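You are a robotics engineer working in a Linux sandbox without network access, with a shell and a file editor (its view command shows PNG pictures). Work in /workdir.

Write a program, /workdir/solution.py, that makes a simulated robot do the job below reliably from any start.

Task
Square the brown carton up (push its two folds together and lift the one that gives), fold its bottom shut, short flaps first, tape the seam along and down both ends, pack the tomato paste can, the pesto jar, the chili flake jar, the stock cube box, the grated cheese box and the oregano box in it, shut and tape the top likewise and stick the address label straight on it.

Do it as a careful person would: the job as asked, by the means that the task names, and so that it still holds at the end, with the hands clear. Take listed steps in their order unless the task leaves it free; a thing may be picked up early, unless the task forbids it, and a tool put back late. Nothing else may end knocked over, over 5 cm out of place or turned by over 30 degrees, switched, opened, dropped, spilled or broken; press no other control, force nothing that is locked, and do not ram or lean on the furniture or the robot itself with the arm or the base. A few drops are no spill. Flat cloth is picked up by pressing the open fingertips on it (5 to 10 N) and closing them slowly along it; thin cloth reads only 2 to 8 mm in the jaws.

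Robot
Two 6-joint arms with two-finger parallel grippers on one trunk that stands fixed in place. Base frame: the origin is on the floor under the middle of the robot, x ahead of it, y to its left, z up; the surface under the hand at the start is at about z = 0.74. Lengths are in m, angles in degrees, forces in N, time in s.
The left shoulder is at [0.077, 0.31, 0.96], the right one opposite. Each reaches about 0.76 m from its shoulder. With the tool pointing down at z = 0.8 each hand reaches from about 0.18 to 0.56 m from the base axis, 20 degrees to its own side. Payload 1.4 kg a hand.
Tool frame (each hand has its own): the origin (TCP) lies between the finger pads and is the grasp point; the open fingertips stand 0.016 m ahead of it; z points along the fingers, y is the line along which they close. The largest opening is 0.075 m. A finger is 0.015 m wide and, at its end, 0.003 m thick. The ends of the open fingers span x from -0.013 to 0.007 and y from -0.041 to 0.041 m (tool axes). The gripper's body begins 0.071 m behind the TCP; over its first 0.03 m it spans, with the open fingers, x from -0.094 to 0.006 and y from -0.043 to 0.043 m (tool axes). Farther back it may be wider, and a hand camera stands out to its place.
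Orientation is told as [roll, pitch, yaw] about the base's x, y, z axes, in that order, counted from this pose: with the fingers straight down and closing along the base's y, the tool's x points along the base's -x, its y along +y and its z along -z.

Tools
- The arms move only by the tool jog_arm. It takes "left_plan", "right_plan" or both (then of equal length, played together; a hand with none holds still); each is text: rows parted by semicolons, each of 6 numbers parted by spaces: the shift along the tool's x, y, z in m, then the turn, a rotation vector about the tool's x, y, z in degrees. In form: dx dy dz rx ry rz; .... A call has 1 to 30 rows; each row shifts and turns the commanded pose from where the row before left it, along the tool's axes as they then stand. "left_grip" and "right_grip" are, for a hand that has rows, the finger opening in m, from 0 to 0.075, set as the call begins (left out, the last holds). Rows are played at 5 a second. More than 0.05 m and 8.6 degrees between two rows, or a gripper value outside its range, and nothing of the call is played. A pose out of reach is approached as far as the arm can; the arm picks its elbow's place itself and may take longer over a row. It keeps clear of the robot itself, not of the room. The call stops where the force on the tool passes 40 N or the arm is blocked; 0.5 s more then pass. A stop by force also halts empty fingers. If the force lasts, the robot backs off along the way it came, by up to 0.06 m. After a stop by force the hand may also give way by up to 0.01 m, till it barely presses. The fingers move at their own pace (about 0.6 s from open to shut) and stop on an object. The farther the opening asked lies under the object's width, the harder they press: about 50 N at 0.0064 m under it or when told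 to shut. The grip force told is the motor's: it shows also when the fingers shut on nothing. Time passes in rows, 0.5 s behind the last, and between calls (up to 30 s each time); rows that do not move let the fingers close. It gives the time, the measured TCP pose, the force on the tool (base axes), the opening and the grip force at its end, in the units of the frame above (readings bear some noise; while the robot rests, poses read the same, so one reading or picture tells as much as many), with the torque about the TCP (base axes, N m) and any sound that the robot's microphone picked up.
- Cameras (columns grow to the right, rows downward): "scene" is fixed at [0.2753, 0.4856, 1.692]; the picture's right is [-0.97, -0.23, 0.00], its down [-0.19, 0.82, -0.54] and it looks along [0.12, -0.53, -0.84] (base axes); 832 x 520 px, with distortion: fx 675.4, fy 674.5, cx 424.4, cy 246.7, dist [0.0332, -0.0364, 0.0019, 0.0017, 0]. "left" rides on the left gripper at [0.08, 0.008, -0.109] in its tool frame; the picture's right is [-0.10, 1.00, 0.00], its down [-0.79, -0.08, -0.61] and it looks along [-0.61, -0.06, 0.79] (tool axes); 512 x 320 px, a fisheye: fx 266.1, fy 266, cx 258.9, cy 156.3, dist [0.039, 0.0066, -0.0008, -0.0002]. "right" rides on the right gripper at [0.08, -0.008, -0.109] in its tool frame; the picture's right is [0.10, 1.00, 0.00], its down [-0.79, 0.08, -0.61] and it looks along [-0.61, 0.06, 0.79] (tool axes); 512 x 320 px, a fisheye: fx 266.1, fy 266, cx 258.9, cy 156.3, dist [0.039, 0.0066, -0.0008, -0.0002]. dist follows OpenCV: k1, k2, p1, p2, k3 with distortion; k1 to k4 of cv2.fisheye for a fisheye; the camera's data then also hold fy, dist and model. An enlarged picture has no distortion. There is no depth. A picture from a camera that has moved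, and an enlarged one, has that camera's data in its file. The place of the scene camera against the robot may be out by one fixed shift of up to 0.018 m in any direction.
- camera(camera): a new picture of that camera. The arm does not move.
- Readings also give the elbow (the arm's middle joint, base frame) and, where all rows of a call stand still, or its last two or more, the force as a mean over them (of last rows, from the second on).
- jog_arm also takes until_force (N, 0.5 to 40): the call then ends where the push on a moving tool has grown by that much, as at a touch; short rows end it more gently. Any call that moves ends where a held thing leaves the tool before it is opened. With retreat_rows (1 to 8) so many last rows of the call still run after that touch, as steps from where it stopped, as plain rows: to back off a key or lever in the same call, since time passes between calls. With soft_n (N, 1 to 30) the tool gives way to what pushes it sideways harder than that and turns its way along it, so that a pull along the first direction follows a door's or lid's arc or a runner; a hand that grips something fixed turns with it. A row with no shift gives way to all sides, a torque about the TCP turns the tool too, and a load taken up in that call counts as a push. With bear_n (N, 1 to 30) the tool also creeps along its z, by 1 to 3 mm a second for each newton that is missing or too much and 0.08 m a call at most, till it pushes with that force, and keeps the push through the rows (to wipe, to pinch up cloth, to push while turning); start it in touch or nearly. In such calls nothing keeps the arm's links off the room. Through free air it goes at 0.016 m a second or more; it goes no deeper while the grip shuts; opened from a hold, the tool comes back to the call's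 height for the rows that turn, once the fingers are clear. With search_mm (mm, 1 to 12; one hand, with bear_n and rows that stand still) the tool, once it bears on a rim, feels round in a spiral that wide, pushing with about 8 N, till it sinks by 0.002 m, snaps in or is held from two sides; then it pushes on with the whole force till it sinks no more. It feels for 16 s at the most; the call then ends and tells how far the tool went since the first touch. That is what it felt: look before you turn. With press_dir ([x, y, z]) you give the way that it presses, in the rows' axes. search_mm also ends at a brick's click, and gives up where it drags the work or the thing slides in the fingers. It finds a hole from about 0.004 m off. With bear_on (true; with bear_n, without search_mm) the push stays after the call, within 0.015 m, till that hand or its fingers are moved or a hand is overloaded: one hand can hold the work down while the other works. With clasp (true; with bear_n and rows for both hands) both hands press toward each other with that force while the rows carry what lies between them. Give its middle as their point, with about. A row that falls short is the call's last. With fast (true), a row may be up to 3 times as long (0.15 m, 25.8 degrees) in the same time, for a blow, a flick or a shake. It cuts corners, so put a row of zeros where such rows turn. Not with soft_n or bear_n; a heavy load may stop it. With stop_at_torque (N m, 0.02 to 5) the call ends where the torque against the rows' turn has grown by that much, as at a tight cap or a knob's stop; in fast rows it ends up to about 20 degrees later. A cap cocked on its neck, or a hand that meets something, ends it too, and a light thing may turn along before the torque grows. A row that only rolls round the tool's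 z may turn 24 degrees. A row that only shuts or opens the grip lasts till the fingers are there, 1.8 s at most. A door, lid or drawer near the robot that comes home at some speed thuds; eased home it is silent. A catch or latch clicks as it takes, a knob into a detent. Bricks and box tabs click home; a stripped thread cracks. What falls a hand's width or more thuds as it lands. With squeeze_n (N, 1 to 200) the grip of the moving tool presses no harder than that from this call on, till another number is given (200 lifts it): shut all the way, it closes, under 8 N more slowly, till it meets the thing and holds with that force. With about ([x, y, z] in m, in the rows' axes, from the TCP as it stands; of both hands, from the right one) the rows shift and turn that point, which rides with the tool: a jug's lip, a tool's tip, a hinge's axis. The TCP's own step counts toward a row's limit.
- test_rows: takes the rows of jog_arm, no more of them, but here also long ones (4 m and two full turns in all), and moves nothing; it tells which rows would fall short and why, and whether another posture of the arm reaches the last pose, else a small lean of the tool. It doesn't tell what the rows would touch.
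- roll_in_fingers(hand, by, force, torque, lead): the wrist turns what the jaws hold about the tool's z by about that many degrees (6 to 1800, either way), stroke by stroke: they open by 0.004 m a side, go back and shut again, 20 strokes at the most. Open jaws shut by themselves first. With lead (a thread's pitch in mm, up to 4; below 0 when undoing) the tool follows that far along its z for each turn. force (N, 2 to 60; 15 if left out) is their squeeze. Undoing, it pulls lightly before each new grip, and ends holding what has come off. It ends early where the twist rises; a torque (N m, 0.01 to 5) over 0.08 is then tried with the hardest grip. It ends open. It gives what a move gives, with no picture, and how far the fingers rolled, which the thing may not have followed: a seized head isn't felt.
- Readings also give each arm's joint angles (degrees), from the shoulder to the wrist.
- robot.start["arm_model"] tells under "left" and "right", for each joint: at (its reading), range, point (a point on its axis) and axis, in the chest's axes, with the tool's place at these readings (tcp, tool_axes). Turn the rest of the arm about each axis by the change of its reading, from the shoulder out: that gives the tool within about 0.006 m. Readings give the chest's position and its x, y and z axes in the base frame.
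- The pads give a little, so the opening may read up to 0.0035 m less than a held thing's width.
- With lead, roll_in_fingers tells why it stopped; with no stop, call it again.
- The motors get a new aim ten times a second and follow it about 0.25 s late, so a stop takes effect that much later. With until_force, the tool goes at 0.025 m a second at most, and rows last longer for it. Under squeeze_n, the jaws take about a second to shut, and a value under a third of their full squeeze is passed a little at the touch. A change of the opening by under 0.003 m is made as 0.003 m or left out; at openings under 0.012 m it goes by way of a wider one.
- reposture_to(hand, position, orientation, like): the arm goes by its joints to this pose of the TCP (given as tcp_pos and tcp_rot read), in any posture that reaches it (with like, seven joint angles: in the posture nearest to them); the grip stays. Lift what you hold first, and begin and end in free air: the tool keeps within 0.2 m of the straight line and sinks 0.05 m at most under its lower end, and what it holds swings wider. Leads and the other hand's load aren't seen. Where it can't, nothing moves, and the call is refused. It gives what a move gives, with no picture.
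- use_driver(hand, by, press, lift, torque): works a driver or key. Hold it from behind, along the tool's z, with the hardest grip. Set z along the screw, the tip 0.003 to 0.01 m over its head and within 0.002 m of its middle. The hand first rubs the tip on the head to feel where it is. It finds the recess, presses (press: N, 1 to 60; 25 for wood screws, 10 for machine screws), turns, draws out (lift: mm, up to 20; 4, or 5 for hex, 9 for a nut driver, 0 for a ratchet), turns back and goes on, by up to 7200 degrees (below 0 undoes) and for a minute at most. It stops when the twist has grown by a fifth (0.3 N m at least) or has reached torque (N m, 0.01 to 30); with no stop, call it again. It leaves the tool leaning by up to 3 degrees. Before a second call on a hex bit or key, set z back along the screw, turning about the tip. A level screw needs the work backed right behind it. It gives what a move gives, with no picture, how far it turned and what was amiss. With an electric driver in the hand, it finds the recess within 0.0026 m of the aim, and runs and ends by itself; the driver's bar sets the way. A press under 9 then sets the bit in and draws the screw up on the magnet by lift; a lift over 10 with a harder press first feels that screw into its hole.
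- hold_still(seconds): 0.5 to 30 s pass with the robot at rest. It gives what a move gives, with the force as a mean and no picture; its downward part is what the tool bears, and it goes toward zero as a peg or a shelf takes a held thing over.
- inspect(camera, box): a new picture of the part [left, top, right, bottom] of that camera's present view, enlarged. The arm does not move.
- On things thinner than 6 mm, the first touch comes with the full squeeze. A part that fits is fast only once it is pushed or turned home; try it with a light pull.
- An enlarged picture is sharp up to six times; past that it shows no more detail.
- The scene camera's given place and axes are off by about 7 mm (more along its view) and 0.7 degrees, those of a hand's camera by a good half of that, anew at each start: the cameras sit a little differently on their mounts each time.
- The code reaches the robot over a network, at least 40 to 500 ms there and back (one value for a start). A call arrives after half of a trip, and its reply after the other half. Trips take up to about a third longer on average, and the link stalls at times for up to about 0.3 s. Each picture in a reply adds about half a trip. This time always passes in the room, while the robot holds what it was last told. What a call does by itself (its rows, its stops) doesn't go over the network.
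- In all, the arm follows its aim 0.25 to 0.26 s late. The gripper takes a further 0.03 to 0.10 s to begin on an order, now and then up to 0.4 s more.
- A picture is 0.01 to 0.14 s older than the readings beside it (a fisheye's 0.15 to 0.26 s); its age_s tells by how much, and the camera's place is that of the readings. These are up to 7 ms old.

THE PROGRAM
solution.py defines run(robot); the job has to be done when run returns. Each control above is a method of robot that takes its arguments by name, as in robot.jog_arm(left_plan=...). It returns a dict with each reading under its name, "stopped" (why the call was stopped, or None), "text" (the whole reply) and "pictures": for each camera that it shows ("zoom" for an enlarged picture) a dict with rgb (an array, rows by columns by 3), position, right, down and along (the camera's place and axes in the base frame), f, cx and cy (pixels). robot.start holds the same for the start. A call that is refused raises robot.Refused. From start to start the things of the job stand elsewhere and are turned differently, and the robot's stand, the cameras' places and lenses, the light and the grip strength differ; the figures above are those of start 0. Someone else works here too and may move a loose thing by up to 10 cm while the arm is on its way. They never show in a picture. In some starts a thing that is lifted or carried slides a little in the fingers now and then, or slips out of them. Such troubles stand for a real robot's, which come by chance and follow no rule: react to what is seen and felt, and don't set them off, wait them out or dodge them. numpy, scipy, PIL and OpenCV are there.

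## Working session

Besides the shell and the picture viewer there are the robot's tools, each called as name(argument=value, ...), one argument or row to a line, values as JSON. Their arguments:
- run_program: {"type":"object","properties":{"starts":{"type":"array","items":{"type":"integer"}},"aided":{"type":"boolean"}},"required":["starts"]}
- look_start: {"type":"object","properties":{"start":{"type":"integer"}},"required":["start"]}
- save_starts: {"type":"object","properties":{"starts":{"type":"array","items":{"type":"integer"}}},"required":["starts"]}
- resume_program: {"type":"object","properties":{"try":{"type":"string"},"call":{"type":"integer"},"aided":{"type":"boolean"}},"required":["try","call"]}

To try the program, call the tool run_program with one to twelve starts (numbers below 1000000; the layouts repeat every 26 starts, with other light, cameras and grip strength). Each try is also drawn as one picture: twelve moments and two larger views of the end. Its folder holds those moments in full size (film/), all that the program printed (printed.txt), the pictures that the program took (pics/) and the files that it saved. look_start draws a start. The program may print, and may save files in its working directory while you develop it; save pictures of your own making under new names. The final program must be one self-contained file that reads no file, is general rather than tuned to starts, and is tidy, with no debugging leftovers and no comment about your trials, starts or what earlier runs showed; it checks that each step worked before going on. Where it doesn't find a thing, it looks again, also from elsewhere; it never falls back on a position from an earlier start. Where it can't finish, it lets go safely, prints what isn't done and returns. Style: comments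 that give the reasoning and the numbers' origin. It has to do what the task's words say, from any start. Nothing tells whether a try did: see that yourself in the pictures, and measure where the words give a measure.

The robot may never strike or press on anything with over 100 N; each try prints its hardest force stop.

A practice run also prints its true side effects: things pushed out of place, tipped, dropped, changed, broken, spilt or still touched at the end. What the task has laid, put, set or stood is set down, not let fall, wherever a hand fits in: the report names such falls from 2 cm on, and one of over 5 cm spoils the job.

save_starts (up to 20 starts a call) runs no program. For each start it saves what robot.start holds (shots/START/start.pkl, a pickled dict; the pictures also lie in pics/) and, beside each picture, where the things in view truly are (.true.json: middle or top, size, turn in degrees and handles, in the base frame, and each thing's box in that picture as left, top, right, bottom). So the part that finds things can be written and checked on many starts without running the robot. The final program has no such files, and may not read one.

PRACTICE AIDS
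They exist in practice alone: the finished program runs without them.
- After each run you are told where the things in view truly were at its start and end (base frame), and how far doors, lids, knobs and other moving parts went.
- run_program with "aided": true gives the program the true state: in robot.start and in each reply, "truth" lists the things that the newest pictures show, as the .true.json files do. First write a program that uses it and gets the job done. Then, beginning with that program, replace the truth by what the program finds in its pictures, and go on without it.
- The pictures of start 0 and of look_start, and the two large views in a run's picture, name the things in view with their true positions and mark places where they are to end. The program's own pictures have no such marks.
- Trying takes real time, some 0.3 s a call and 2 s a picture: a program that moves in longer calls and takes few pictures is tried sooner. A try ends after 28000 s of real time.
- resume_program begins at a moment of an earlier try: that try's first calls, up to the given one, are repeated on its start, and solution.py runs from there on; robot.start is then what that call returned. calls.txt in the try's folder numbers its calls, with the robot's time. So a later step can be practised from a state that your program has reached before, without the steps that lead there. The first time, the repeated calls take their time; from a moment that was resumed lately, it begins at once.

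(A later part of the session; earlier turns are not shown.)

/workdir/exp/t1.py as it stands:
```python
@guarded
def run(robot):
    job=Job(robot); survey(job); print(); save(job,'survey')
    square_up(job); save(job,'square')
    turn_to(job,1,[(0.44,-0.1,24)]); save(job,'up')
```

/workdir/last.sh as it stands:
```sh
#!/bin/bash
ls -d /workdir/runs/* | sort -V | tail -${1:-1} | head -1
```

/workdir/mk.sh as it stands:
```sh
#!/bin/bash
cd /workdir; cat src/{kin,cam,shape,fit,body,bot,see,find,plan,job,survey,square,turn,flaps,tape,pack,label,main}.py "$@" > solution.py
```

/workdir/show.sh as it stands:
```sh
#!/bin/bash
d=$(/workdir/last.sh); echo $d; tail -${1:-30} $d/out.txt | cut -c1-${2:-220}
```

```bash
cd /workdir && cat src/job.py src/bot.py
```

```text
TRUNK = [box((0.02, 0, 0.83), (0.25, 0.8, 0.05)), box((0.0, 0, 1.3), (0.06, 0.06, 0.9))]     # shelf and mast
TABLE_TOP = box((0.6, 0, TABLE - 0.02), (0.9, 2.0, 0.04))
BOARD_TOP = TABLE + 0.009           # of the two wooden boards that the goods and the tape gun lie on
AMPLE = 0.55                        # a merit with which a step is carried out as the carton stands


def rate(step, floor=-np.inf):
    """Let a step plan, and return its least merit (1 is ample, under 0 fails).

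    A step is a generator: it yields merits while it plans, then None, and then moves the arms.
    """
    worst = 2.0
    for merit in step:
        if merit is None or min(worst, merit) <= floor:
            return worst if merit is None else min(worst, merit)
        worst = min(worst, merit)
    return worst


def perform(step):
    for _ in step:
        pass


def best_of(steps, count=14):
    """Of (label, step) in the order of liking, the first with ample merit or else the best: merit, label, step."""
    best = (0.0, None, None)
    for label, step in itertools.islice(steps, count):
        merit = rate(step, best[0] + 0.05 * bool(best[0]))
        if merit > best[0] + 0.05 * bool(best[0]):
            best = (merit, label, step)
        if merit > AMPLE:
            break
    return best


def area(low, high, height):
    return np.array([(x, y, height) for x in np.linspace(low[0], high[0], 8) for y in np.linspace(low[1], high[1], 8)])


class Job:
    """What is known of the table, and the ways to look at it."""

    def __init__(self, robot):
        self.bot = Bot(robot)
        self.arms = self.bot.arms
        self.carton = self.gun = self.label = self.table_edge = None
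        self.packed = {}            # name: pose in the carton
        # Solids of all else on the table.  Till they are found, keep over 0.1 m and short of the instruction card.
        self.things = {'clutter': box((0.6, 0, TABLE + 0.05), (0.9, 2.0, 0.1)), 'card': box((0.82, 0, 0.95), (0.4, 1.2, 0.4))}

    def around(self, *but):
        """All that the arms must keep clear of, except the carton and the things named."""
        return TRUNK + [TABLE_TOP] + self.others(*but)

    def others(self, *but):
        return [solid for name, solid in self.things.items() if name not in but]

    def everything(self):
        return self.around() + (self.carton.panels if self.carton else [])

    def travel(self, goals, grips=None, rest=0):
        self.bot.travel(goals, self.everything(), grips, rest=rest)

    def park(self, *hands):
        self.travel({h: pose([0.3, 0.42 * SIDE[h], 1.06], rot(Z, 10 * SIDE[h]) @ rot(Y, -30) @ DOWN) for h in hands})

    def withdraw(self):
        """Out of whatever the hands have run into: ease off, draw back along the fingers and upward, and park."""
        for hand, arm in self.arms.items():
            for back in (0.0, 0.015, 0.025, 0.04):
                try:
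                    self.bot.move({hand: [eased(arm.goal, back * unit(1.2 * Z - arm.goal.T[:3, 2]))]}, step=0.01)
                except Trouble:
                    continue
        self.park(*HANDS)

    def room(self, carton, frames=None):
        """Merit of the carton's place, or of its poses on a way: 15 mm from other things is ample."""
        edges = np.vstack([apply(F, half * (a, 0, b)) for F, half in carton.panels for a in np.linspace(-1, 1, 9) for b in (-1, 0, 1)])
        balls = np.column_stack([apply(inv(carton.T), edges), np.full(len(edges), BOARD / 2)])
        return min(clearance(carried(balls, T), self.others() + [SHELF]) for T in frames or [carton.T]) / 0.015

    def footing(self, carton):
        """Merit of its stand on the table.  A corner may overhang, the more the broader the carton stands."""
        walls = np.vstack([apply(F, half * CORNERS) for F, half in carton.panels[::3]])
        return (walls[:, 0].min() - self.table_edge + (0.005, 0.025, 0.005, 0.045)[carton.turns]) / 0.015

    def look(self, hand, points, count=1, direction=-Z, distance=0.3, earlier=()):
        """Pictures from `count` places that between them show the points, above all those not yet well seen."""
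        arm, views = self.arms[hand], []
        for _ in range(count):
            wanted = np.ones(len(points))
            for view in [*earlier, *views]:
                near = np.linalg.norm(points - view.T[:3, 3], axis=1) < 1.4 * distance
                wanted *= np.where(near & view.visible(view.project(points)), 0.3, 1)
            aside = 0.3 * rot(Z, 137 * (len(earlier) + len(views))) @ X * bool(earlier or views)
            self.travel({hand: vantage(arm, points, wanted, unit(direction) + aside, distance, self.everything(),
                                       self.arms[OTHER[hand]].balls())}, {hand: OPEN}, rest=2)
            views.append(self.bot.picture(hand))
        return views

    def seek(self, hand, name, views, parts, low, high, angles=(0,), taken=(), enough=0.3, cell=0.003):
        """Find a thing in the views; if it is not clearly there, look from elsewhere and add to them."""
        for more in (0, 1, 1, 2):
            if more:
                views += self.look(hand, area(low, high, parts[0][0][0][2, 3]), more, earlier=views)
            score, T = find(views, parts, low, high, angles, taken, cell)
            trace('found', self, name, score, T)  #D
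            if score > enough:
                return T
        raise Trouble('the %s is not to be seen' % name)

    def look_at_carton(self, *guesses, give=3.0):
        """See how the carton stands, from both sides; returns the number of the guess that fits best."""
        guesses, views = guesses or [self.carton], []
        obstacles = self.around() + [panel for guess in guesses for panel in guess.panels]
        points, fits = np.vstack([guess.corners for guess in guesses]), None
        for ahead, distance in ((0.35, 0.36), (0.9, 0.42), (0.0, 0.3)):
            goals, avoid = {}, np.array([(*guesses[0].middle[:2], z, 0.01) for z in (0.95, 1.0, 1.05, 1.1, 1.15)])
            for hand, arm in self.arms.items():
                goals[hand] = vantage(arm, points, np.ones(len(points)), (ahead, -0.8 * SIDE[hand], -1), distance, obstacles, avoid)
                avoid = np.vstack([avoid, arm.balls(goals[hand], OPEN)])
            self.bot.travel(goals, obstacles, {h: OPEN for h in HANDS}, rest=2)
            views += [self.bot.picture(hand) for hand in HANDS]
            fits = [fit_carton(views, guess, give) for guess in guesses]
            share, carton = max(fits, key=first)
            trace('carton', self, fits, views)  #D
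            if share > 0.5:
                self.carton = carton
                return [fit[0] for fit in fits].index(share)
        raise Trouble('the carton does not stand in any way that was foreseen')

    def places(self, liked, turns=0):
        """The carton at places that have room for it, the nearest to one of the liked ones first."""
        grid = np.array(list(itertools.product(np.arange(0.32, 0.61, 0.02), np.arange(-0.24, 0.13, 0.03), range(-24, 43, 6))))
        scale = vec(1, 0.7, 0.003)
        cost = cdist(grid * scale, np.array(liked) * scale).min(1) + 0.15 * np.linalg.norm((grid - self.carton.place) * scale, axis=1)
        offered = np.zeros((0, 3))
        for place in grid[np.argsort(cost)]:
            # Near neighbours of a place that did not do are skipped, or the search would get nowhere.
            if cdist([place * scale], offered).min(initial=1) > 0.012 + 0.002 * len(offered):
                carton = self.carton.at(place, turns)
                if self.footing(carton) > AMPLE and self.room(carton) > AMPLE:
                    offered = np.vstack([offered, place * scale])
                    yield carton

    def expect(self, step, *outcomes):
        """Carry out a planned step, and then see which of the outcomes it had."""
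        try:
            perform(step)
            self.carton = outcomes[0]
        except Trouble as trouble:
            print('Backing off:', trouble)
            self.withdraw()
        self.look_at_carton(*outcomes)

    def do(self, step, liked, *arguments):
        """Carry out a step.  If the arms cannot where the carton stands, slide it first to where they can."""
        def by_way_of(there):
            yield from itertools.takewhile(lambda merit: merit is not None, step(self, there, *arguments))
            yield from slide(self, self.carton, there)

        for moves in range(4):
            plan = step(self, self.carton, *arguments)
            here = rate(plan, 0.0)
            trace('note', self, step.__name__, self.carton.place, here)  #D
            if here > (AMPLE if moves == 0 else 0.25) or moves == 3:
                break
            merit, there, move = best_of((carton, by_way_of(carton)) for carton in self.places(liked))
            if there is None or merit < here + 0.15 and here > 0:
                break
            trace('note', self, 'slide', there.place, merit)  #D
            self.expect(move, there, self.carton)
        if here <= 0:
            raise Trouble('the arms find no way to do it')
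        perform(plan)


class Trouble(Exception):
    """A step did not work out; the message says what was seen or felt."""


STIFFNESS = vec(400, 400, 400, 12, 12, 12)      # N m per rad, command against reading
FLEX = vec(0, 0.05, 0.03, 0.5, 0.5, 0.3)        # degrees per N m, reading against the true joint
GIVE = np.degrees(1 / STIFFNESS) + FLEX
# What calibration may find: six joint offsets (degrees); shift (m) and turn (degrees) of the whole arm,
# counted at the fingertips in a middle posture, where the readings are best; the same of the camera
# on the hand.  Means and spreads come from pictures of things whose places were known.
ERROR_MEAN = vec(0, 0.15, -0.2, 0.5, 0, 0, 0.002, 0.0014, 0.0044, 0, -0.4, 0, 0.0005, -0.002, 0.0015, -0.3, 0, 0)
ERROR_SPREAD = vec(0.5, 0.6, 0.6, 2.7, 1.5, 2.2, 0.002, 0.002, 0.0012, 0.3, 0.4, 0.1, 0.003, 0.003, 0.004, 0.35, 0.25, 0.25)
NO_FORCE = NO_SHIFT = np.zeros(3)


def small_pose(x):
    return pose(x[:3], from_rotvec(x[3:6]))


def read_pose(reply, hand):
    return pose(reply[hand + '_tcp_pos'], rpy_to_axes(reply[hand + '_tcp_rot']))


class Key:
    """A true tool pose, with the force the tool is to exert there at the point `at` (tool frame).

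    Along `firm`, the normal of a surface that does not yield, that surface sets the place.
    """

    def __init__(self, T, force=NO_FORCE, at=TIP, firm=NO_FORCE):
        self.T, self.force, self.at, self.firm = T, np.asarray(force, float), np.asarray(at, float), firm

    def towards(self, other, s):
        """The way to another key, on which the point `at` goes straight."""
        R = blend(self.T, other.T, s)[:3, :3]
        point = (1 - s) * apply(self.T, other.at) + s * apply(other.T, other.at)
        return Key(pose(point - R @ other.at, R), self.force + s * (other.force - self.force), other.at)


class Arm:
    """Turns motor readings into true poses and wished poses into motor commands."""

    def __init__(self, hand, start):
        self.hand, self.error = hand, ERROR_MEAN.copy()
        self.lens = View(start['pictures'][hand])
        self.lens.hide(carried(hand_balls(OPEN), read_pose(start, hand)))
        self.mount = inv(read_pose(start, hand)) @ self.lens.T
        self.q = self.aim = inverse(hand, read_pose(start, hand))
        self.gap = self.grip = OPEN
        self.load, self.weight = None, None     # what it holds: balls, and (newtons, place), tool frame
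        self.goal = Key(self.tool())

    def shoulder(self, error):
        middle = pose((0.42, 0.28 * SIDE[self.hand], 0.88), DOWN)
        return pose(middle[:3, 3]) @ small_pose(error[6:12]) @ pose(-forward(self.hand, inverse(self.hand, middle) + error[:6])[:3, 3])

    def bent(self):
        """The readings plus what the links yield to their weight and to the load the motors hold."""
        return self.q + FLEX * (weight_torques(self.hand, self.q) + STIFFNESS * np.radians(self.q - self.aim))

    def tool(self, q=None, error=None):
        error = self.error if error is None else error
        return self.shoulder(error) @ forward(self.hand, (self.bent() if q is None else q) + error[:6])

    def camera(self, q=None, error=None):
        error = self.error if error is None else error
        return self.tool(q, error) @ self.mount @ small_pose(error[12:])

    def command(self, key):
        """Motor angles for a key: the soft joints are aimed beyond it by what the forces bend them."""
        q = inverse(self.hand, inv(self.shoulder(self.error)) @ key.T)
        torque = jacobian(self.hand, q, apply(key.T, key.at))[:3].T @ key.force
        if self.weight:
            torque += self.weight[0] * jacobian(self.hand, q, apply(key.T, self.weight[1]))[2]
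        return q - self.error[:6] - FLEX * weight_torques(self.hand, q) + GIVE * torque

    def margin(self, key):
        """Degrees left to the arm's limits; each 2 mm left to the robot's body count as one."""
        q = self.command(key if isinstance(key, Key) else Key(key))
        margin = joint_margin(q)
        return margin if margin < 0 else min(margin, 500 * body_room(arm_balls(self.hand, forward(self.hand, q), 0.04)) + 1)

    def miss(self, key=None):
        """Where the tool's point is, counted from where the key wants it."""
        key = key or self.goal
        return apply(self.tool(), key.at) - apply(key.T, key.at)

    def holds(self, width):
        """Whether the fingers stand on something that wide; the pads give by up to 3.5 mm."""
        return -0.005 < self.gap - width < 0.003

    def balls(self, T=None, gap=None):
        return arm_balls(self.hand, self.goal.T if T is None else T, self.gap if gap is None else gap, self.load)


class Bot:
    """Both arms: moves given as true poses, and pictures with their true cameras."""

    def __init__(self, robot):
        self.robot, self.reply = robot, robot.start
        self.arms = {h: Arm(h, robot.start) for h in HANDS}

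    def call(self, name, **arguments):
        reply = getattr(self.robot, name)(**arguments)
        if 'left_tcp_pos' in reply:
            self.reply = reply
            for hand, arm in self.arms.items():
                arm.q, arm.gap = inverse(hand, read_pose(reply, hand)), reply[hand + '_finger_gap']
        return reply

    def picture(self, camera, reply=None):
        view = View((reply or self.call('camera', camera=camera))['pictures'][camera])
        view.hand = camera if camera in HANDS else None
        if view.hand:
            view.q = self.arms[camera].bent()
            view.T = self.arms[camera].camera()
        view.hide(np.vstack([arm.balls(arm.tool()) for arm in self.arms.values()]))
        return view

    def play(self, aims, grips=None, **options):
        """Send motor angles, one set a row; raises Trouble if the arms are stopped."""
        for hand, grip in (grips or {}).items():
            self.arms[hand].grip = grip
            options[hand + '_grip'] = grip
        for first in range(0, max(map(len, aims.values())), 30):
            for hand, rows in aims.items():
                poses = [forward(hand, q) for q in [self.arms[hand].aim] + rows[first:first + 30]]
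                steps = [inv(a) @ b for a, b in zip(poses, poses[1:])]
                options[hand + '_plan'] = ';'.join('%.6f %.6f %.6f %.4f %.4f %.4f' % (*D[:3, 3], *rotvec(D[:3, :3]))
                                                   for D in steps)
            reply = self.call('jog_arm', **options)
            stopped = reply['stopped'] or next((name for name in reply if 'out of reach' in name), None)
            for hand, rows in aims.items():
                self.arms[hand].aim = rows[first:first + 30][-1]
            if stopped:
                self.regain(*aims)
                raise Trouble(stopped)

    def regain(self, *hands):
        """After a stop the robot's command is no longer known; set it anew to where the arm stands."""
        for hand in hands:
            arm, reading = self.arms[hand], self.reply
            arm.aim = arm.q
            try:
                self.call('reposture_to', hand=hand, position=reading[hand + '_tcp_pos'],
                          orientation=reading[hand + '_tcp_rot'], like=reading[hand + '_joint angles'])
            except self.robot.Refused:
                pass
            arm.goal = Key(arm.tool())

    def follow(self, aims, grips=None, step=0.045, turn=8.0, rest=0, **options):
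        """Go through motor angles by the joints, in as many rows as step (m) and turn (degrees) ask."""
        count = max(map(len, aims.values()))
        ways = {h: [self.arms[h].aim] + q + [q[-1]] * (count - len(q)) for h, q in aims.items()}
        rows = {h: [] for h in ways}
        for i in range(count):
            n = 1
            while True:
                parts = {h: np.linspace(w[i], w[i + 1], n + 1) for h, w in ways.items()}
                worst = max(stride(forward(h, a), forward(h, b), step, turn)
                            for h, p in parts.items() for a, b in zip(p, p[1:]))
                if worst <= 1:
                    break
                n = max(n + 1, int(n * worst))
            for h in rows:
                rows[h] += list(parts[h][1:])
        self.play({h: r + r[-1:] * rest for h, r in rows.items()}, grips, **options)

    def move(self, paths, grips=None, step=0.02, turn=6.0, rest=0, **options):
        """Go straight from key to key, both hands in step."""
        count = max(map(len, paths.values()))
        keys = {h: [self.arms[h].goal] + [k if isinstance(k, Key) else Key(k) for k in p + p[-1:] * (count - len(p))]
                for h, p in paths.items()}
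        aims = {h: [] for h in keys}
        for i in range(count):
            n = math.ceil(max(max(stride(k[i].T, k[i + 1].T, step, turn),
                                  np.linalg.norm(k[i + 1].force - k[i].force) / 4, 1) for k in keys.values()) - 1e-6)
            for h, k in keys.items():
                for j in range(n):
                    key = k[i].towards(k[i + 1], (j + 1) / n)
                    if self.arms[h].margin(key) < 0.2:
                        raise Trouble('the %s hand cannot reach %s' % (h, np.round(key.T[:3, 3], 2)))
                    aims[h].append(self.arms[h].command(key))
        for h, k in keys.items():
            self.arms[h].goal = k[-1]
        self.follow(aims, grips, rest=rest, **options)

    def steer(self, paths, gain=0.8, limit=0.025, step=0.02):
        """Go key by key, and aim each beyond its place by what the ones before were missed.

        A newton more than reckoned bends a wrist by up to 5 mm at the fingertip; this takes it out again.
        """
        trims = {h: np.zeros(3) for h in paths}
        for keys in zip(*paths.values()):
            self.move({h: [Key(shifted(k.T, trims[h]), k.force, k.at)] for h, k in zip(paths, keys)}, step=step)
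            for hand, key in zip(paths, keys):
                miss = self.arms[hand].miss(key)
                if np.linalg.norm(miss) > 0.032:
                    raise Trouble('the %s hand is held up at %s' % (hand, np.round(apply(key.T, key.at), 2)))
                trim = trims[hand] - gain * miss
                trim -= key.firm * (key.firm @ trim)
                trims[hand] = trim * min(1.0, limit / (np.linalg.norm(trim) + 1e-9))
            trace('steer', self, paths, keys)  #D

    def travel(self, goals, obstacles, grips=None, room=0.025, rest=0):
        """Go by the joints to far poses, round the obstacles and the other arm."""
        ways = {h: self.route(h, T, obstacles, room, (grips or {}).get(h)) for h, T in goals.items()}
        if len(goals) == 2 and not (all(ways.values()) and self.pass_each_other(ways)):
            for hand in sorted(goals, key=lambda h: ways[h] is None):
                self.travel({hand: goals[hand]}, obstacles, grips and {h: grips[h] for h in grips if h == hand}, room, rest)
            return
        for hand, way in ways.items():
            if way is None:
                raise Trouble('no free way for the %s hand to %s' % (hand, np.round(goals[hand][:3, 3], 2)))
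        for hand, T in goals.items():
            self.arms[hand].goal = Key(T)
        self.follow({h: [self.arms[h].command(Key(T)) for T in w[1:]] for h, w in ways.items()}, grips, rest=rest)

    def pass_each_other(self, ways):
        count = max(map(len, ways.values()))
        padded = {h: w + w[-1:] * (count - len(w)) for h, w in ways.items()}
        for i in range(count - 1):
            legs = [[self.arms[h].balls(T) for T in joint_leg(h, w[i], w[i + 1], 12)] for h, w in padded.items()]
            if min(apart(a, b) for a, b in zip(*legs)) < 0.02:
                return False
        return True

    def route(self, hand, goal, obstacles, room, grip=None):
        """Poses to pass through, or None.  Near its ends a way may be as tight as those ends are."""
        arm, other = self.arms[hand], self.arms[OTHER[hand]].balls()
        start, gap = arm.goal.T, max(arm.gap, grip or 0)
        if arm.margin(goal) < 0.5:
            return None

        def free(T):
            balls = arm.balls(T, gap)
            return min(clearance(balls, obstacles), apart(balls, other) - 0.01, body_room(balls) + 0.015)

        ends = [(T[:3, 3], free(T)) for T in (start, goal)]

        def open_leg(A, B):
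            return all(free(T) >= min([room] + [c - 0.002 + 0.15 * np.linalg.norm(T[:3, 3] - p) for p, c in ends])
                       for T in joint_leg(hand, A, B))

        rng = np.random.default_rng(0)
        trees = [[start]], [[goal]]
        for attempt in range(700):
            near, far = trees[attempt % 2], trees[1 - attempt % 2]
            if attempt:
                way = near[rng.integers(len(near))] if attempt > 120 else near[0]
                T = way[-1]
                shift = rng.normal(size=3) * 0.05 + rng.uniform(0, 0.12) * Z - rng.uniform(0, 0.06) * T[:3, 2]
                T = pose(T[:3, 3] + shift, from_rotvec(rng.normal(size=3) * 10 - rng.uniform(0, 20) * Y) @ T[:3, :3])
                if len(way) > 3 or arm.margin(T) < 3 or free(T) < room or not open_leg(way[-1], T):
                    continue
                near.append(way + [T])
            here = inverse(hand, near[-1][-1])
            for way in sorted(far, key=lambda w: len(w) * 30 + np.abs(inverse(hand, w[-1]) - here).max())[:5]:
                if open_leg(near[-1][-1], way[-1]):
                    return (near[-1] + way[::-1])[::1 - 2 * (attempt % 2)]
        return None

    def wait(self, seconds):
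        self.call('hold_still', seconds=seconds)


def stride(A, B, step, turn):
    """How many rows of that size lie between two poses."""
    D = inv(A) @ B
    return max(np.linalg.norm(D[:3, 3]) / step, np.linalg.norm(rotvec(D[:3, :3])) / turn)


def joint_leg(hand, A, B, count=None):
    qa, qb = inverse(hand, A), inverse(hand, B)
    count = count or int(max(np.abs(qb - qa) / vec(2.5, 2.5, 2.5, 4, 4, 8))) + 2
    return [forward(hand, q) for q in np.linspace(qa, qb, count)]
```

```bash
cd /workdir && cat src/survey.py src/square.py src/turn.py && ./mk.sh exp/dev2.py exp/t1.py && python3 -c "import ast;ast.parse(open('solution.py').read())"
```

```text
GUN_TOPS = [part(0.085, 0.027, 0.805, 0.073, 0, RED), part(-0.037, 0, 0.793, 0.127, 0.0215, RED)]      # core and handle
LABEL_TOPS = [part(0, 0, 0.815, 0.114, 0.076, WHITE), part(0.03, 0, 0.815, 0.106, 0.114, DARK)]        # label and feeder


def calibrate_arms(job):
    """Look at the flat carton from six postures of each arm, and fit the arms' errors to its outline."""
    bot = job.bot
    job.travel({h: arm.goal.T for h, arm in job.arms.items()}, {h: OPEN for h in HANDS})
    job.park(*HANDS)
    views = [bot.picture(camera) for camera in ('scene', *HANDS)]
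    for attempt in range(3):
        try:
            if attempt:
                views = []
                for hand in HANDS:
                    views += job.look(hand, area((0.3, -0.35), (0.6, 0.2), TABLE), 1 + attempt, distance=0.4)
                    job.park(hand)
            middle, views = Carton(find_flat_carton(views)).middle, []
            for hand, arm in job.arms.items():
                frames = [T for T in lookouts(arm, middle, -Z, (0.27, 0.4), 40 + 5 * attempt)[attempt::3]
                          if is_free(arm, T, job.around(), job.arms[OTHER[hand]].balls())]
                for T in spread_out(hand, frames, 6):
                    job.travel({hand: T}, rest=2)
                    views.append(bot.picture(hand))
                job.park(hand)
            job.carton = Carton(calibrate(bot, views, find_flat_carton(views)))
            return views
        except Trouble as trouble:
            print('Looking again:', trouble)
    raise Trouble('the flat carton cannot be made out')


def find_gun(job, views, low=(0.2, -0.8), high=(0.62, -0.3)):
    """It lies on its side at the right, its handle to the outside."""
    T = job.seek(RIGHT, 'tape gun', views, GUN_TOPS, low, high, range(40, 141, 5), enough=0.4)
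    job.gun = refine(views, GUN_TOPS, T)[0] @ pose(NO_SHIFT, np.diag([1.0, -1.0, -1.0]))
    job.gun[2, 3] = GUN_HEIGHT
    job.things.update(gun_solids(job.gun))


def find_label(job, views, low=(0.4, -0.7), high=(0.78, -0.1)):
    """Its free edge points roughly at the robot."""
    T = job.seek(RIGHT, 'label', views, LABEL_TOPS, low, high, range(-60, 61, 5))
    T = refine(views, LABEL_TOPS, T)[0]
    job.label = T @ pose((-LABEL_LENGTH / 2, 0, LABEL_HEIGHT - T[2, 3]))
    job.things['feeder'] = job.label @ pose((0.082, 0, -0.0375)), vec(0.06, 0.059, 0.0375)
    job.things['label'] = job.label @ pose((0.015, 0, 0)), vec(0.015, LABEL_WIDTH / 2, 0.002)


def find_board(job, hand, name, views, size, middle, reach, angles):
    T = job.seek(hand, name, views, [part(0, 0, BOARD_TOP, *size, WOOD)], middle - reach, middle + reach, angles, enough=0.2)
    job.things[name] = shifted(T, (TABLE + BOARD_TOP) / 2 * Z), vec(*size, BOARD_TOP - TABLE) / 2


def survey(job):
    """Calibrate the arms and find all that matters on the table."""
    earlier = calibrate_arms(job)
    views = {}
    for hand, low, high in ((RIGHT, (0.25, -0.72), (0.7, -0.25)), (LEFT, (0.28, 0.08), (0.72, 0.48))):
        views[hand] = [v for v in earlier if v.hand == hand]
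        views[hand] += job.look(hand, area(low, high, TABLE + 0.05), 4, distance=0.33)
        job.park(hand)
    both = views[LEFT] + views[RIGHT]
    # The table's edge runs across in front of the robot, and the card leans back from its foot 0.5 m behind that.
    job.table_edge = job.seek(LEFT, 'edge of the table', both, [part(0, 0, TABLE, 0, 0.9)], (0.15, -0.12), (0.42, -0.08))[0, 3]
    foot = job.seek(LEFT, 'instruction card', both, [part(0, 0, TABLE + 0.002, 0, 0.42)],
                    (job.table_edge + 0.42, -0.3), (job.table_edge + 0.57, 0.2), range(-20, 21, 2), enough=0.45)
    job.things['card'] = foot @ pose(TABLE * Z, rot(Y, 25)) @ pose((0.02, 0, 0.15)), vec(0.02, 0.22, 0.15)
    job.park(LEFT)
    find_gun(job, views[RIGHT])
    find_label(job, views[RIGHT])
    find_board(job, RIGHT, 'gun board', views[RIGHT], (0.33, 0.15), apply(job.gun, (0.05, -0.016, 0))[:2], 0.11,
               yaw_of(job.gun) + np.arange(-32, 33, 4))
    job.park(RIGHT)
    find_goods(job, views[LEFT], (0.25, 0.0), (0.75, 0.55))
    find_board(job, LEFT, 'goods board', views[LEFT], (0.29, 0.2), np.mean([job.things[n][0][:2, 3] for n in GOODS], 0), 0.05,
               range(-32, 33, 4))
    del job.things['clutter']


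# Tilts and leans to choose from.  The back of a shut finger stands upright at a tilt of 20 degrees.
STANCES = {LEFT: list(itertools.product((20, 14), range(0, 41, 10))), RIGHT: list(itertools.product((12,), range(0, 41, 10)))}


def shovel(carton, hand, tilt, lean):
    """Tool axes with the fingers tilted towards the carton's middle, and leaning away from the robot for reach."""
    return rot(Z, carton.place[2]) @ rot(Y, -lean) @ rot(X, -SIDE[hand] * tilt) @ DOWN


def fold_key(carton, hand, stance, height=0.0, out=0.0, force=0.0):
    """A fingertip against one of the two outer folds; the right one rises with the shear.

    The left hand pushes with the back of its shut fingers.  The right one is open and takes its fold
    between the fingers, to push with the outer one and later to press on top with the inner one.
    """
    tilt, lean = stance
    u, a = carton.along, math.radians(carton.shear)
    diagonal = (LENGTH + WIDTH * math.cos(a)) * u - WIDTH * math.sin(a) * Z
    point = carton.middle * (1, 1, 0) + SIDE[hand] * (diagonal @ u / 2 + out) * u + (TABLE + height) * Z
    corner = np.interp(lean, (0, 10), (0.001, 0.006))
    if hand == LEFT:
        return key_at(point, shovel(carton, hand, tilt + max(carton.shear - 50, 0) / 2, lean), vec(corner, -0.003, 0.016), -force * u)
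    return key_at(point + WIDTH * (math.sin(a) - math.sin(math.radians(FLAT))) * Z, shovel(carton, hand, tilt, lean),
                  vec(corner, -OPEN / 2, 0.016), force * (unit(diagonal) if carton.shear > 10 else u))


def crease_key(carton, stance, angle, force=NO_FORCE, lift=0.0):
    """The right hand's inner fingertip on the upper wall, 0.075 from its edge, with the walls sheared to that angle."""
    a, u = math.radians(angle), carton.along
    foot = carton.middle * (1, 1, 0) + (OPEN - HALF[0] + WIDTH / 2 * math.cos(math.radians(carton.shear))) * u
    return key_at(foot - WIDTH * math.cos(a) * u + (TABLE + 2 * BOARD + WIDTH * math.sin(a) + lift) * Z,
                  shovel(carton, RIGHT, np.clip(10 - 0.4 * (angle - 90), 0, 10), stance[1]),
                  vec(np.interp(stance[1], (0, 10), (0.001, 0.006)), OPEN / 2 + 0.0015, 0.016), force)


def ease_of(job, hand, keys, gap):
    """Merit of going through these keys, for the joints and for the things around."""
    arm = job.arms[hand]
    merit = min(arm.margin(key) for key in keys) / 8
    return merit if merit < 0 else min(merit, *(clearance(arm.balls(key.T, gap), job.others()) / 0.008 for key in keys))


def open_carton(job, flat, goal):
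    """Push the folds together and lift the right one, which gives; the carton ends square, at the goal."""
    bot = job.bot

    def state(angle):
        share = np.clip((angle - 30) / 55, 0, 1)
        drift = WIDTH / 2 * (math.cos(math.radians(flat.shear)) - math.cos(math.radians(min(angle, 30)))) * flat.along
        return Carton((1 - share) * (flat.place + drift) + share * goal, 0, angle)

    square, stance, gaps_of = Carton(goal, 0, 90.0), {}, {LEFT: 0.0, RIGHT: OPEN}
    yield min(job.footing(square), *(job.room(Carton(goal + 0.06 * square.along * (a > 90), 0, a)) for a in (90, 135)))
    for hand in HANDS:
        def merit(option):
            keys = [fold_key(flat, hand, option, h, 0.012) for h in (0.002, 0.05)]
            keys += [fold_key(state(a), hand, option, 0.003, 0, f) for a, f in ((7, 19), (30, 7), (60, 5), (88, 5))]
            keys += [crease_key(square, option, a, -6 * Z, 0.004) for a in (90, 115, 140) if hand == RIGHT]
            return min(ease_of(job, hand, keys, gaps_of[hand]), 1.0) - option[1] / 400 + option[0] / 200 - 0.06

        stance[hand] = max(STANCES[hand], key=merit)
        yield merit(stance[hand])
    yield
    floor, felt = {h: 0.0 for h in HANDS}, {h: 0.0 for h in HANDS}

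    def keys(carton, heights, out=0.0, force=0.0):
        return {h: fold_key(carton, h, stance[h], floor[h] + height, felt[h] + out, force) for h, height in zip(HANDS, heights)}

    def go(*moments, **options):
        bot.move({h: [m[h] for m in moments] for h in HANDS}, **options)

    def tip(hand):
        return apply(job.arms[hand].tool(), job.arms[hand].goal.at)

    def span():
        return np.linalg.norm(tip(LEFT) - tip(RIGHT))

    job.travel({h: key.T for h, key in keys(flat, (0.05, 0.05), 0.012).items()}, gaps_of, rest=2)
    seen = fit_carton([bot.picture(hand) for hand in HANDS], flat, 0.01, 0.01)[1]
    trace('note', job, 'close look', seen.place - flat.place, stance)  #D
    if np.linalg.norm(seen.middle - flat.middle) > 0.007 or abs(seen.place[2] - flat.place[2]) > 3:
        raise Trouble('the flat carton has been moved')
    go(keys(flat, (0.008, 0.008), 0.012))
    go(keys(flat, (-0.005, -0.005), 0.012), step=0.004)
    floor.update({h: np.clip(tip(h)[2] - TABLE, -0.003, 0.002) for h in HANDS})
    trace('note', job, 'floor', [tip(h)[2] for h in HANDS])  #D
    # The right fold stands 7 to 14 mm over the table; a fingertip higher than 9 mm slips over it.
    for height, most in ((0.0055, 15), (0.004, 19), (0.007, 22)):
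        heights = 0.0005, height
        # Force without contact would swing the soft wrists up and over the folds, so touch them first.
        go(keys(flat, heights, 0.012), keys(flat, heights, -0.01), step=0.004)
        for hand, key in keys(flat, heights).items():
            felt[hand] += SIDE[hand] * job.arms[hand].miss(key) @ flat.along
        go(*[keys(flat, heights, -0.008 * (1 - force / 8), force) for force in (2, 4, 6, 8)])
        before = span()
        trace('note', job, 'felt', felt, before)  #D
        if abs(before - LENGTH - WIDTH) > 0.016:
            raise Trouble('a fingertip has missed its fold')
        go(*[keys(state(angle), heights, 0, force) for angle, force in
             ((7.4, 8), (7.4, most), (10, most), (14, most - 3), (19, 10), (25, 8), (30, 7))], step=0.005)
        trace('note', job, 'gave', before - span())  #D
        # At 30 degrees the folds are 13.5 mm nearer each other.
        if before - span() > 0.007:
            break
        go(keys(flat, heights, 0, 7), keys(flat, heights), keys(flat, heights, 0.012), step=0.01)
    else:
        raise Trouble('neither fold gives')
    go(*[keys(state(angle), heights, 0, 5) for angle in (40, 50, 60, 70, 80, 88)], step=0.015)
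    job.carton = square = square.at(goal + (felt[LEFT] - felt[RIGHT]) / 2 * square.along)
    bot.move({RIGHT: [crease_key(square, stance[RIGHT], 90, 3 * square.along, 0.006),
                      crease_key(square, stance[RIGHT], 90, 3 * square.along - 8 * Z)]}, step=0.005)
    left = job.arms[LEFT].goal
    bot.move({LEFT: [eased(left), eased(left, 0.008 * square.along + 0.02 * Z), eased(left, 0.015 * square.along + 0.09 * Z)]})
    job.park(LEFT)
    overbend(job, square, stance[RIGHT], 9)


def overbend(job, carton, stance, seconds):
    """Shear the lying carton on to its creases' stop at 135 degrees and hold it there.

    Friction under the fingertip draws the upper wall along, so nothing has to hold the carton back.
    The creases take a set with time: after nine seconds they spring back to square.
    """
    u = carton.along
    job.bot.move({RIGHT: [crease_key(carton, stance, a, (3 * u - 8 * Z) * max(0, (130 - a) / 40) - 4 * Z * min(1, (a - 90) / 40))
                          for a in range(95, 141, 5)]})
    job.bot.wait(seconds)
    job.bot.move({RIGHT: [crease_key(carton, stance, a, NO_FORCE, 0.004) for a in range(135, 89, -5)]})
    job.bot.move({RIGHT: [eased(crease_key(carton, (0, stance[1] + 10), 90), 0.035 * Z - 0.015 * u)]})


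def opening(job, flat):
    """Open the carton where it lies, and draw it meanwhile to where there is room to crease it."""
    for hand, gap in ((LEFT, 0.0), (RIGHT, OPEN)):
        yield max(ease_of(job, hand, [fold_key(flat, hand, stance, 0.002, 0.012)], gap) for stance in STANCES[hand])
    goals = sorted((flat.place * (1, 1, share) + (x, y, 0) for x in (-0.04, 0, 0.04) for y in (-0.04, 0, 0.04) for share in (1, 0.5)),
                   key=lambda goal: np.linalg.norm((goal - flat.place) * (1, 1, 0.001)) + 0.002 * abs(goal[2]))
    merit, goal, step = best_of(((goal, open_carton(job, flat, goal)) for goal in goals), 8)
    yield merit
    yield
    job.expect(step, Carton(goal, 0, 88.0), Carton(flat.place))


def drag(job, flat, goal):
    """Slide the flat carton under two fingertips; their rubber holds better than the table does."""
    ways = [flat.at(flat.place + share * (goal.place - flat.place)) for share in np.linspace(0, 1, 6)]
    yield min(job.room(way) for way in ways[1:]) + 0.5
    keys = {}
    for hand, arm in job.arms.items():
        points = [way.middle + SIDE[hand] * 0.1 * way.along for way in ways]
        pull = 2.5 * unit(points[-1] - points[0] + 1e-6 * X)
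        touches = [Touch(point, -Z, pull - 6 * Z, [TABLE_TOP], rot(Z, way.place[2] - flat.place[2])) for point, way in zip(points, ways)]
        keys[hand], merit = fingertip_keys(arm, touches, job.others() + TRUNK + [box(flat.middle, (0.3, 0.01, 0.7), flat.place[2])],
                                           (1.0,), slant=(-20, 45), firm=Z)
        yield merit
    yield
    job.travel({h: eased(keys[h][0], 0.03 * Z).T for h in HANDS}, {h: 0.0 for h in HANDS})
    job.bot.move({h: [eased(keys[h][0], -0.003 * Z), Key(keys[h][0].T, -6 * Z, keys[h][0].at)] for h in HANDS}, step=0.008)
    job.bot.steer({h: keys[h][1:] + [Key(keys[h][-1].T, -6 * Z, keys[h][-1].at, Z)] for h in HANDS}, 0.6, step=0.008)
    job.bot.move({h: [eased(keys[h][-1]), eased(keys[h][-1], 0.04 * Z)] for h in HANDS})


def square_up(job):
    for _ in range(4):
        job.do(opening, [job.carton.place])
        if job.carton.shear > 45:
            return
    raise Trouble('the carton does not open')


# By the way the carton rests: where the fingertips take it to tip it (back from its middle, and up), and
# their squeeze.  10 N would shear it flat while its bottom is open; once that is taped, they hold better.
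TUMBLES = {0: (0.032, 0.0, 5.5), 1: (0.052, 0.005, 12), 2: (0.034, 0.0, 12)}
# Likewise to slide it: under its middle, so that it does not tip.
SLIDES = {0: (-0.03, 5.5), 1: (-0.02, 8), 2: (-0.03, 10), 3: (0.0, 12)}


def clasp(job, carton, frames, spot, squeeze):
    """Take the end walls between the fingertips, at `spot` from the middle, and lead the carton through the poses."""
    bot, keys = job.bot, {}
    yield job.room(carton, frames[1:]) + 0.5
    held = spot @ carton.T[:3, :3]
    held[0] = -held[1] / math.tan(math.radians(carton.shear))
    boxes = [carton_panels(T, carton.shear, carton.flaps) for T in frames]
    for hand in (RIGHT, LEFT):
        touches = [Touch(apply(T, held + SIDE[hand] * HALF[0] * X), -SIDE[hand] * T[:3, 0], -SIDE[hand] * squeeze * T[:3, 0],
                         panels, T[:3, :3] @ frames[0][:3, :3].T) for T, panels in zip(frames, boxes)]
        # Fingers that point straight at a wall skid off it; slanted by 42 degrees or more they hold.
        keys[hand], merit = fingertip_keys(job.arms[hand], touches, job.around(), (0.0, 0.3, 0.6), slant=(42, 90))
        yield merit
    yield
    out = {h: SIDE[h] * carton.along for h in HANDS}
    job.travel({h: eased(keys[h][0], 0.016 * out[h]).T for h in HANDS}, {h: 0.0 for h in HANDS})
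    # The walls lean by some millimetres, so close in till the two tips together lag behind their aims.
    for depth in np.arange(0.0, 0.025, 0.005):
        bot.move({h: [eased(keys[h][0], -depth * out[h])] for h in HANDS}, step=0.005)
        felt = {h: job.arms[h].miss(keys[h][0]) @ out[h] for h in HANDS}
        if sum(felt.values()) + 2 * depth > 0.007:
            break
    else:
        raise Trouble('the fingertips met no carton')
    trace('note', job, 'felt', felt)  #D
    keys = {h: [Key(shifted(k.T, felt[h] * SIDE[h] * T[:3, 0]), k.force, k.at) for k, T in zip(keys[h], frames)] for h in HANDS}
    bot.move({h: keys[h][:1] for h in HANDS})
    for i in range(1, len(frames), 4):
        bot.move({h: keys[h][i:i + 4] for h in HANDS}, step=0.012, turn=4)
        trace('spy', job)  #D
        tips = [apply(job.arms[h].tool(), keys[h][0].at) for h in HANDS]
        if np.linalg.norm(tips[0] - tips[1]) < LENGTH - 0.03:
            raise Trouble('the carton has slipped from the fingertips')
    bot.move({h: [eased(keys[h][-1]), eased(keys[h][-1], 0.016 * SIDE[h] * frames[-1][:3, 0])] for h in HANDS}, step=0.008)


def slide(job, carton, goal):
    if carton.shear < 45:
        return drag(job, carton, goal)
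    height, squeeze = SLIDES[carton.turns]
    return clasp(job, carton, [blend(carton.T, goal.T, s) for s in np.linspace(0, 1, 6)], height * Z, squeeze)


def tumble(job, carton, goal):
    """Tip the carton a quarter turn away from the robot.

    The tips take it behind its middle.  As they rise, its weight turns it between them with its far lower
    edge trailing on the table; that edge swings through under the tips, and as they sink again it takes
    the carton the rest of the way.
    """
    back, up, squeeze = TUMBLES[carton.turns]
    T, u, ahead = carton.T, carton.along, carton.across
    edge = vec(*carton.place[:2], TABLE) + ahead * ((carton.corners - carton.middle) @ ahead).max()
    spot = up * Z - back * ahead
    held, lever = spot @ T[:3, :3], edge - carton.middle - spot
    over = math.degrees(math.atan2(lever @ ahead, -lever[2]))

    def tipped(tilt, share=1.0):
        return turned(turned(T, u, tilt, edge), Z, share * (goal.place[2] - carton.place[2]), edge)

    def landing(tilt):
        return shifted(tipped(tilt), (goal.middle - tipped(90)[:3, 3]) * (1, 1, 0))

    yield (apply(landing(90) @ inv(T), [edge + s * u for s in (-HALF[0], HALF[0])])[:, 0].min() - job.table_edge) / 0.01
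    swung = min(90.0, over + 27)
    way = (apply(landing(swung), held) - carton.middle - spot) * (1, 1, 0)
    frames = []
    for tilt in np.linspace(0, over, 9):
        share = np.clip((tilt - 5) / (over - 5), 0, 1)
        F = tipped(tilt, share)
        frames.append(shifted(F, (carton.middle + spot - apply(F, held)) * (1, 1, 0) + share * (way + 0.007 * Z)))
    frames.append(shifted(landing(swung), apply(frames[-1], held) - apply(landing(swung), held)))
    frames += [landing(tilt) for tilt in np.linspace(swung, 90, 1 + int((95 - swung) / 6))]
    yield from clasp(job, carton, frames + [shifted(frames[-1], -0.002 * Z)], spot, squeeze)


def tip_over(job, carton, liked):
    """Tumble the carton towards one of the liked places, but by no more than the trailing edge lets it be steered."""
    near = [np.r_[place[0], carton.place[1:] + np.clip(place[1:] - carton.place[1:], (-0.05, -12), (0.05, 12))] for place in liked]
    merit, goal, step = best_of(((goal, tumble(job, carton, goal)) for goal in job.places(near, 1)), 6)
    yield merit
    yield
    trace('note', job, 'tumble', carton.place, goal.place, merit)  #D
    job.expect(step, goal, carton.at((carton.place + goal.place) / 2))


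def turn_to(job, turns, liked):
    for _ in range(6):
        if job.carton.turns == turns:
            return
        job.do(tip_over, [(job.table_edge + 0.17, -0.08, 0)], np.array(liked, float))
    raise Trouble('the carton does not tip over')
```

run_program(
  starts=[7],
  aided=true,
)

```text
start 7: the program ran to its end; ended at 299 s after 147 calls; force stops 1, the hardest at 40 N; side effects: none; picture: runs/085_start7/film.png
truly, at the start (base frame, m): brown carton middle [0.451, -0.115, 0.742], turned -85.0 degrees; tomato paste can middle [0.545, 0.136, 0.78], turned 83.0 degrees; brown carton inside top [0.407, -0.119, 0.828], turned -85.0 degrees; pesto jar middle [0.447, 0.14, 0.782], turned 88.0 degrees; chili flake jar middle [0.349, 0.143, 0.784], turned 93.0 degrees; stock cube box middle [0.548, 0.236, 0.764], turned 87.0 degrees; grated cheese box middle [0.45, 0.24, 0.778], turned 92.0 degrees; oregano box middle [0.352, 0.243, 0.774], turned 86.0 degrees; address label middle [0.608, -0.493, 0.815], turned -89.0 degrees; brown carton front bottom flap middle [0.357, -0.123, 0.742], turned to 0.0 degrees (shut 90.0, open 0.0); brown carton left bottom flap middle [0.358, -0.088, 0.749], turned to 0.0 degrees (shut 90.0, open 0.0); brown carton back bottom flap middle [0.373, -0.293, 0.752], turned to 0.0 degrees (shut 90.0, open 0.0); brown carton left wall middle [0.448, -0.08, 0.749], turned to 2.0 degrees (shut 90.0, open 0.0); brown carton back wall middle [0.467, -0.284, 0.752], turned to 178.0 degrees (shut 90.0, open 0.0); brown carton left top flap middle [0.537, -0.072, 0.749], turned to 0.0 degrees (shut 90.0, open 0.0); brown carton front top flap middle [0.544, -0.106, 0.742], turned to 0.0 degrees (shut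 90.0, open 0.0)
truly, at the end (base frame, m): brown carton middle [0.342, -0.199, 0.876], turned -53.0 degrees; tomato paste can middle [0.545, 0.136, 0.78], turned 83.0 degrees; brown carton inside top [0.411, -0.147, 0.921], turned -53.0 degrees; pesto jar middle [0.447, 0.14, 0.782], turned 88.0 degrees; chili flake jar middle [0.349, 0.143, 0.784], turned 93.0 degrees; stock cube box middle [0.548, 0.236, 0.764], turned 87.0 degrees; grated cheese box middle [0.45, 0.24, 0.778], turned 92.0 degrees; oregano box middle [0.352, 0.243, 0.774], turned 86.0 degrees; address label middle [0.608, -0.493, 0.815], turned -89.0 degrees; brown carton left bottom flap middle [0.354, -0.083, 0.966], turned to 0.0 degrees (shut 90.0, open 0.0); brown carton front bottom flap middle [0.342, -0.199, 0.97], turned to 0.5 degrees (shut 90.0, open 0.0); brown carton left wall middle [0.354, -0.083, 0.876], turned to 64.7 degrees (shut 90.0, open 0.0); brown carton back bottom flap middle [0.511, -0.162, 0.97], turned to 0.0 degrees (shut 90.0, open 0.0); brown carton right bottom flap middle [0.499, -0.278, 0.966], turned to 0.4 degrees (shut 90.0, open 0.0); brown carton back wall middle [0.511, -0.162, 0.876], turned to 115.3 degrees (shut 90.0, open 0.0); brown carton right wall middle [0.499, -0.278, 0.876], turned to 64.7 degrees (shut 90.0, open 0.0)
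truly, parts that move: brown carton front bottom flap turns from 90 (shut) to 0 (open) degrees: 0 at the start, 0 to 0.6 on the way, 0.5 at the end; brown carton left bottom flap turns from 90 (shut) to 0 (open) degrees: 0 at the start, 0 to 0.1 on the way, 0 at the end; brown carton back bottom flap turns from 90 (shut) to 0 (open) degrees: 0 at the start, 0 to 0 on the way, 0 at the end; brown carton left wall turns from 90 (shut) to 0 (open) degrees: 2 at the start, 2 to 135.1 on the way, 64.7 at the end; brown carton back wall turns from 90 (shut) to 0 (open) degrees: 178 at the start, 45 to 178 on the way, 115.3 at the end; brown carton left top flap turns from 90 (shut) to 0 (open) degrees: 0 at the start, 0 to 0.2 on the way, 0.1 at the end; brown carton front top flap turns from 90 (shut) to 0 (open) degrees: 0 at the start, 0 to 2.1 on the way, 2.1 at the end; brown carton back top flap turns from 90 (shut) to 0 (open) degrees: 0 at the start, 0 to 0 on the way, 0 at the end
```

```bash
cd /workdir && ./show.sh 60 400; cat runs/085_start7/printed.txt | head
```

```text
/workdir/runs/085_start7
[edge 83][instruction 76][tape 71][label 57 e-1,0][gun 39 e-3,-1][chili 49 e0,2][grated 65 e1,1][pesto 56 e0,1][stock 43 e-1,1][tomato 40 e-1,2][oregano 74 e1,2][goods 40 e-1,0]
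== survey call 52 t 105 cpu 12
52 opening (0.458,-0.199,5.15) 0.95
55 close look (-0.00165,-0.00147,0.482) {(20,0) (12,20)}
57 floor (0.743,0.741)
59 felt {-0.0033 -0.00346} 0.402
60 gave 0.0113
   STOP 61 stopped in row 11 (left hand): the force on the tool passed its limit at 40 N (the readings are from after the stop); the commanded pose is now the measured one
Backing off: stopped in row 11 (left hand): the force on the tool passed its limit at 40 N (the readings are from after the stop); the commanded pose is now the measured one
75 LOOK 10,68 k0 467,-244,8 sh10 0,-3,-5,0/3,-2,-2,0 | true k0 464,-242,7 sh11 1,0,-0,0/3,0,-2,0 t0
75 opening (0.467,-0.244,7.68) 0.689
78 close look (-0.000457,-0.0123,-1.67) {(20,0) (12,30)}
Backing off: the flat carton has been moved
90 LOOK 30,75 k0 466,-240,8 sh10 -1,-2,-2,0/0,-1,-2,0 | true k0 464,-242,7 sh11 1,0,-0,0/0,0,-2,0 t0
90 opening (0.466,-0.24,7.58) 0.509
90 slide (0.46,-0.24,12) 0.893
103 LOOK 83,82 k0 464,-247,7 sh3 3,-0,0,-3/-3,1,0,5 | true k0 464,-244,7 sh2 0,0,0,-3/-3,0,0,5 t0
103 opening (0.464,-0.247,6.93) -0.0074
103 slide (0.46,-0.21,6) 0.685
115 LOOK 89,90 k0 462,-216,8 sh3 -1,-1,3,-3/-1,1,0,4 | true k0 463,-215,8 sh2 0,0,0,0/-1,0,0,4 t0
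115 opening (0.462,-0.216,7.87) 0.821
118 close look (-0.00304,-0.000511,0.68) {(20,0) (12,30)}
120 floor (0.744,0.74)
122 felt {-0.00351 -0.00324} 0.403
123 gave 0.0124
134 LOOK 75,11 k0 469,-222,4 sh88 -2,2,1,1/0,0,1,1 | true k0 468,-222,4 sh87 -2,0,0,0/0,0,1,1 t0
== square call 134 t 269 cpu 22
134 tip_over (0.469,-0.222,3.63) 1.39
134 tumble (0.469,-0.222,3.63) (0.44,-0.18,18) 1.39
139 felt {-0.00443 -0.00349}
147 LOOK 52,11 k1 430,-197,36 sh79 -2,-3,-0,0/9,-9,3,-0 | true k1 426,-181,37 sh65 0,0,0,0/9,-9,3,-0 t0
== up call 147 t 298 cpu 24
```

View /workdir/runs/085_start7/film.png

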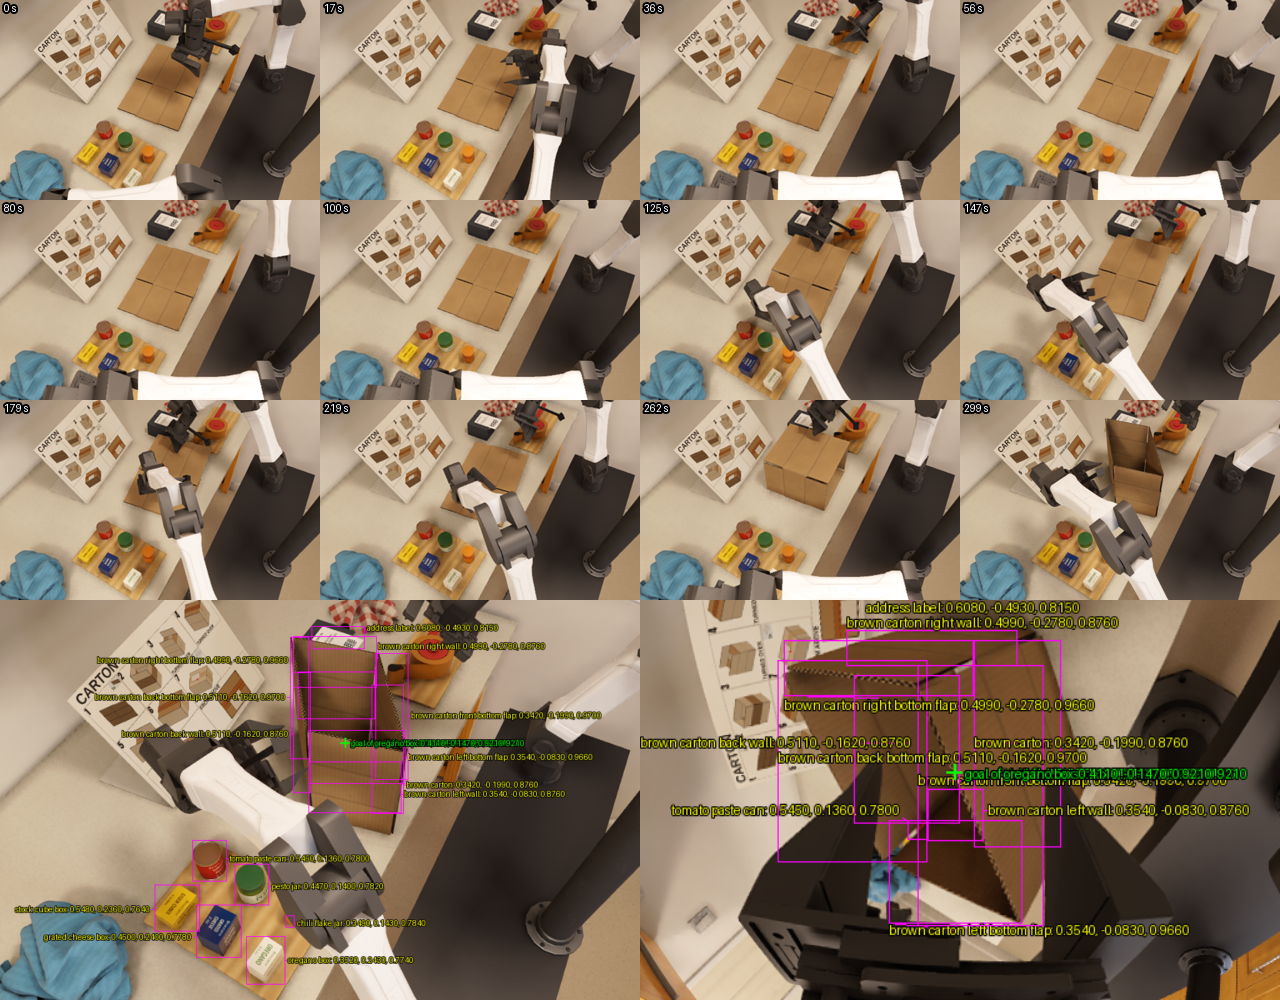

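```bash
cd /workdir && ls old/src_0527 exp; cat old/src_0527/square.py | head -120; sed -n 58,64p runs/085_start7/calls.txt | cut -c1-400
```

```text
exp:
base0.py
dev1.py
dev2.py
e1.py
e10.py
e11.py
e12.py
e13.py
e14.py
e15.py
e16.py
e17.py
e2.py
e3.py
e4.py
e5.py
e6.py
e7.py
e8.py
e9.py
f1.py
f10.py
f2.py
f3.py
f4.py
f5.py
f6.py
f7.py
f8.py
f9.py
g0.py
g1.py
g2.py
h1.py
h2.py
h3.py
h4.py
s1.py
steps0.py
t1.py

old/src_0527:
body.py
bot.py
cam.py
find.py
fit.py
job.py
kin.py
label.py
plan.py
see.py
shape.py
tape.py
58 118.1 s jog_arm
59 119.7 s jog_arm
60 124.6 s jog_arm
61 127.4 s jog_arm
62 128.3 s reposture_to
63 129.2 s reposture_to
64 130.1 s jog_armcat: old/src_0527/square.py: No such file or directory
```

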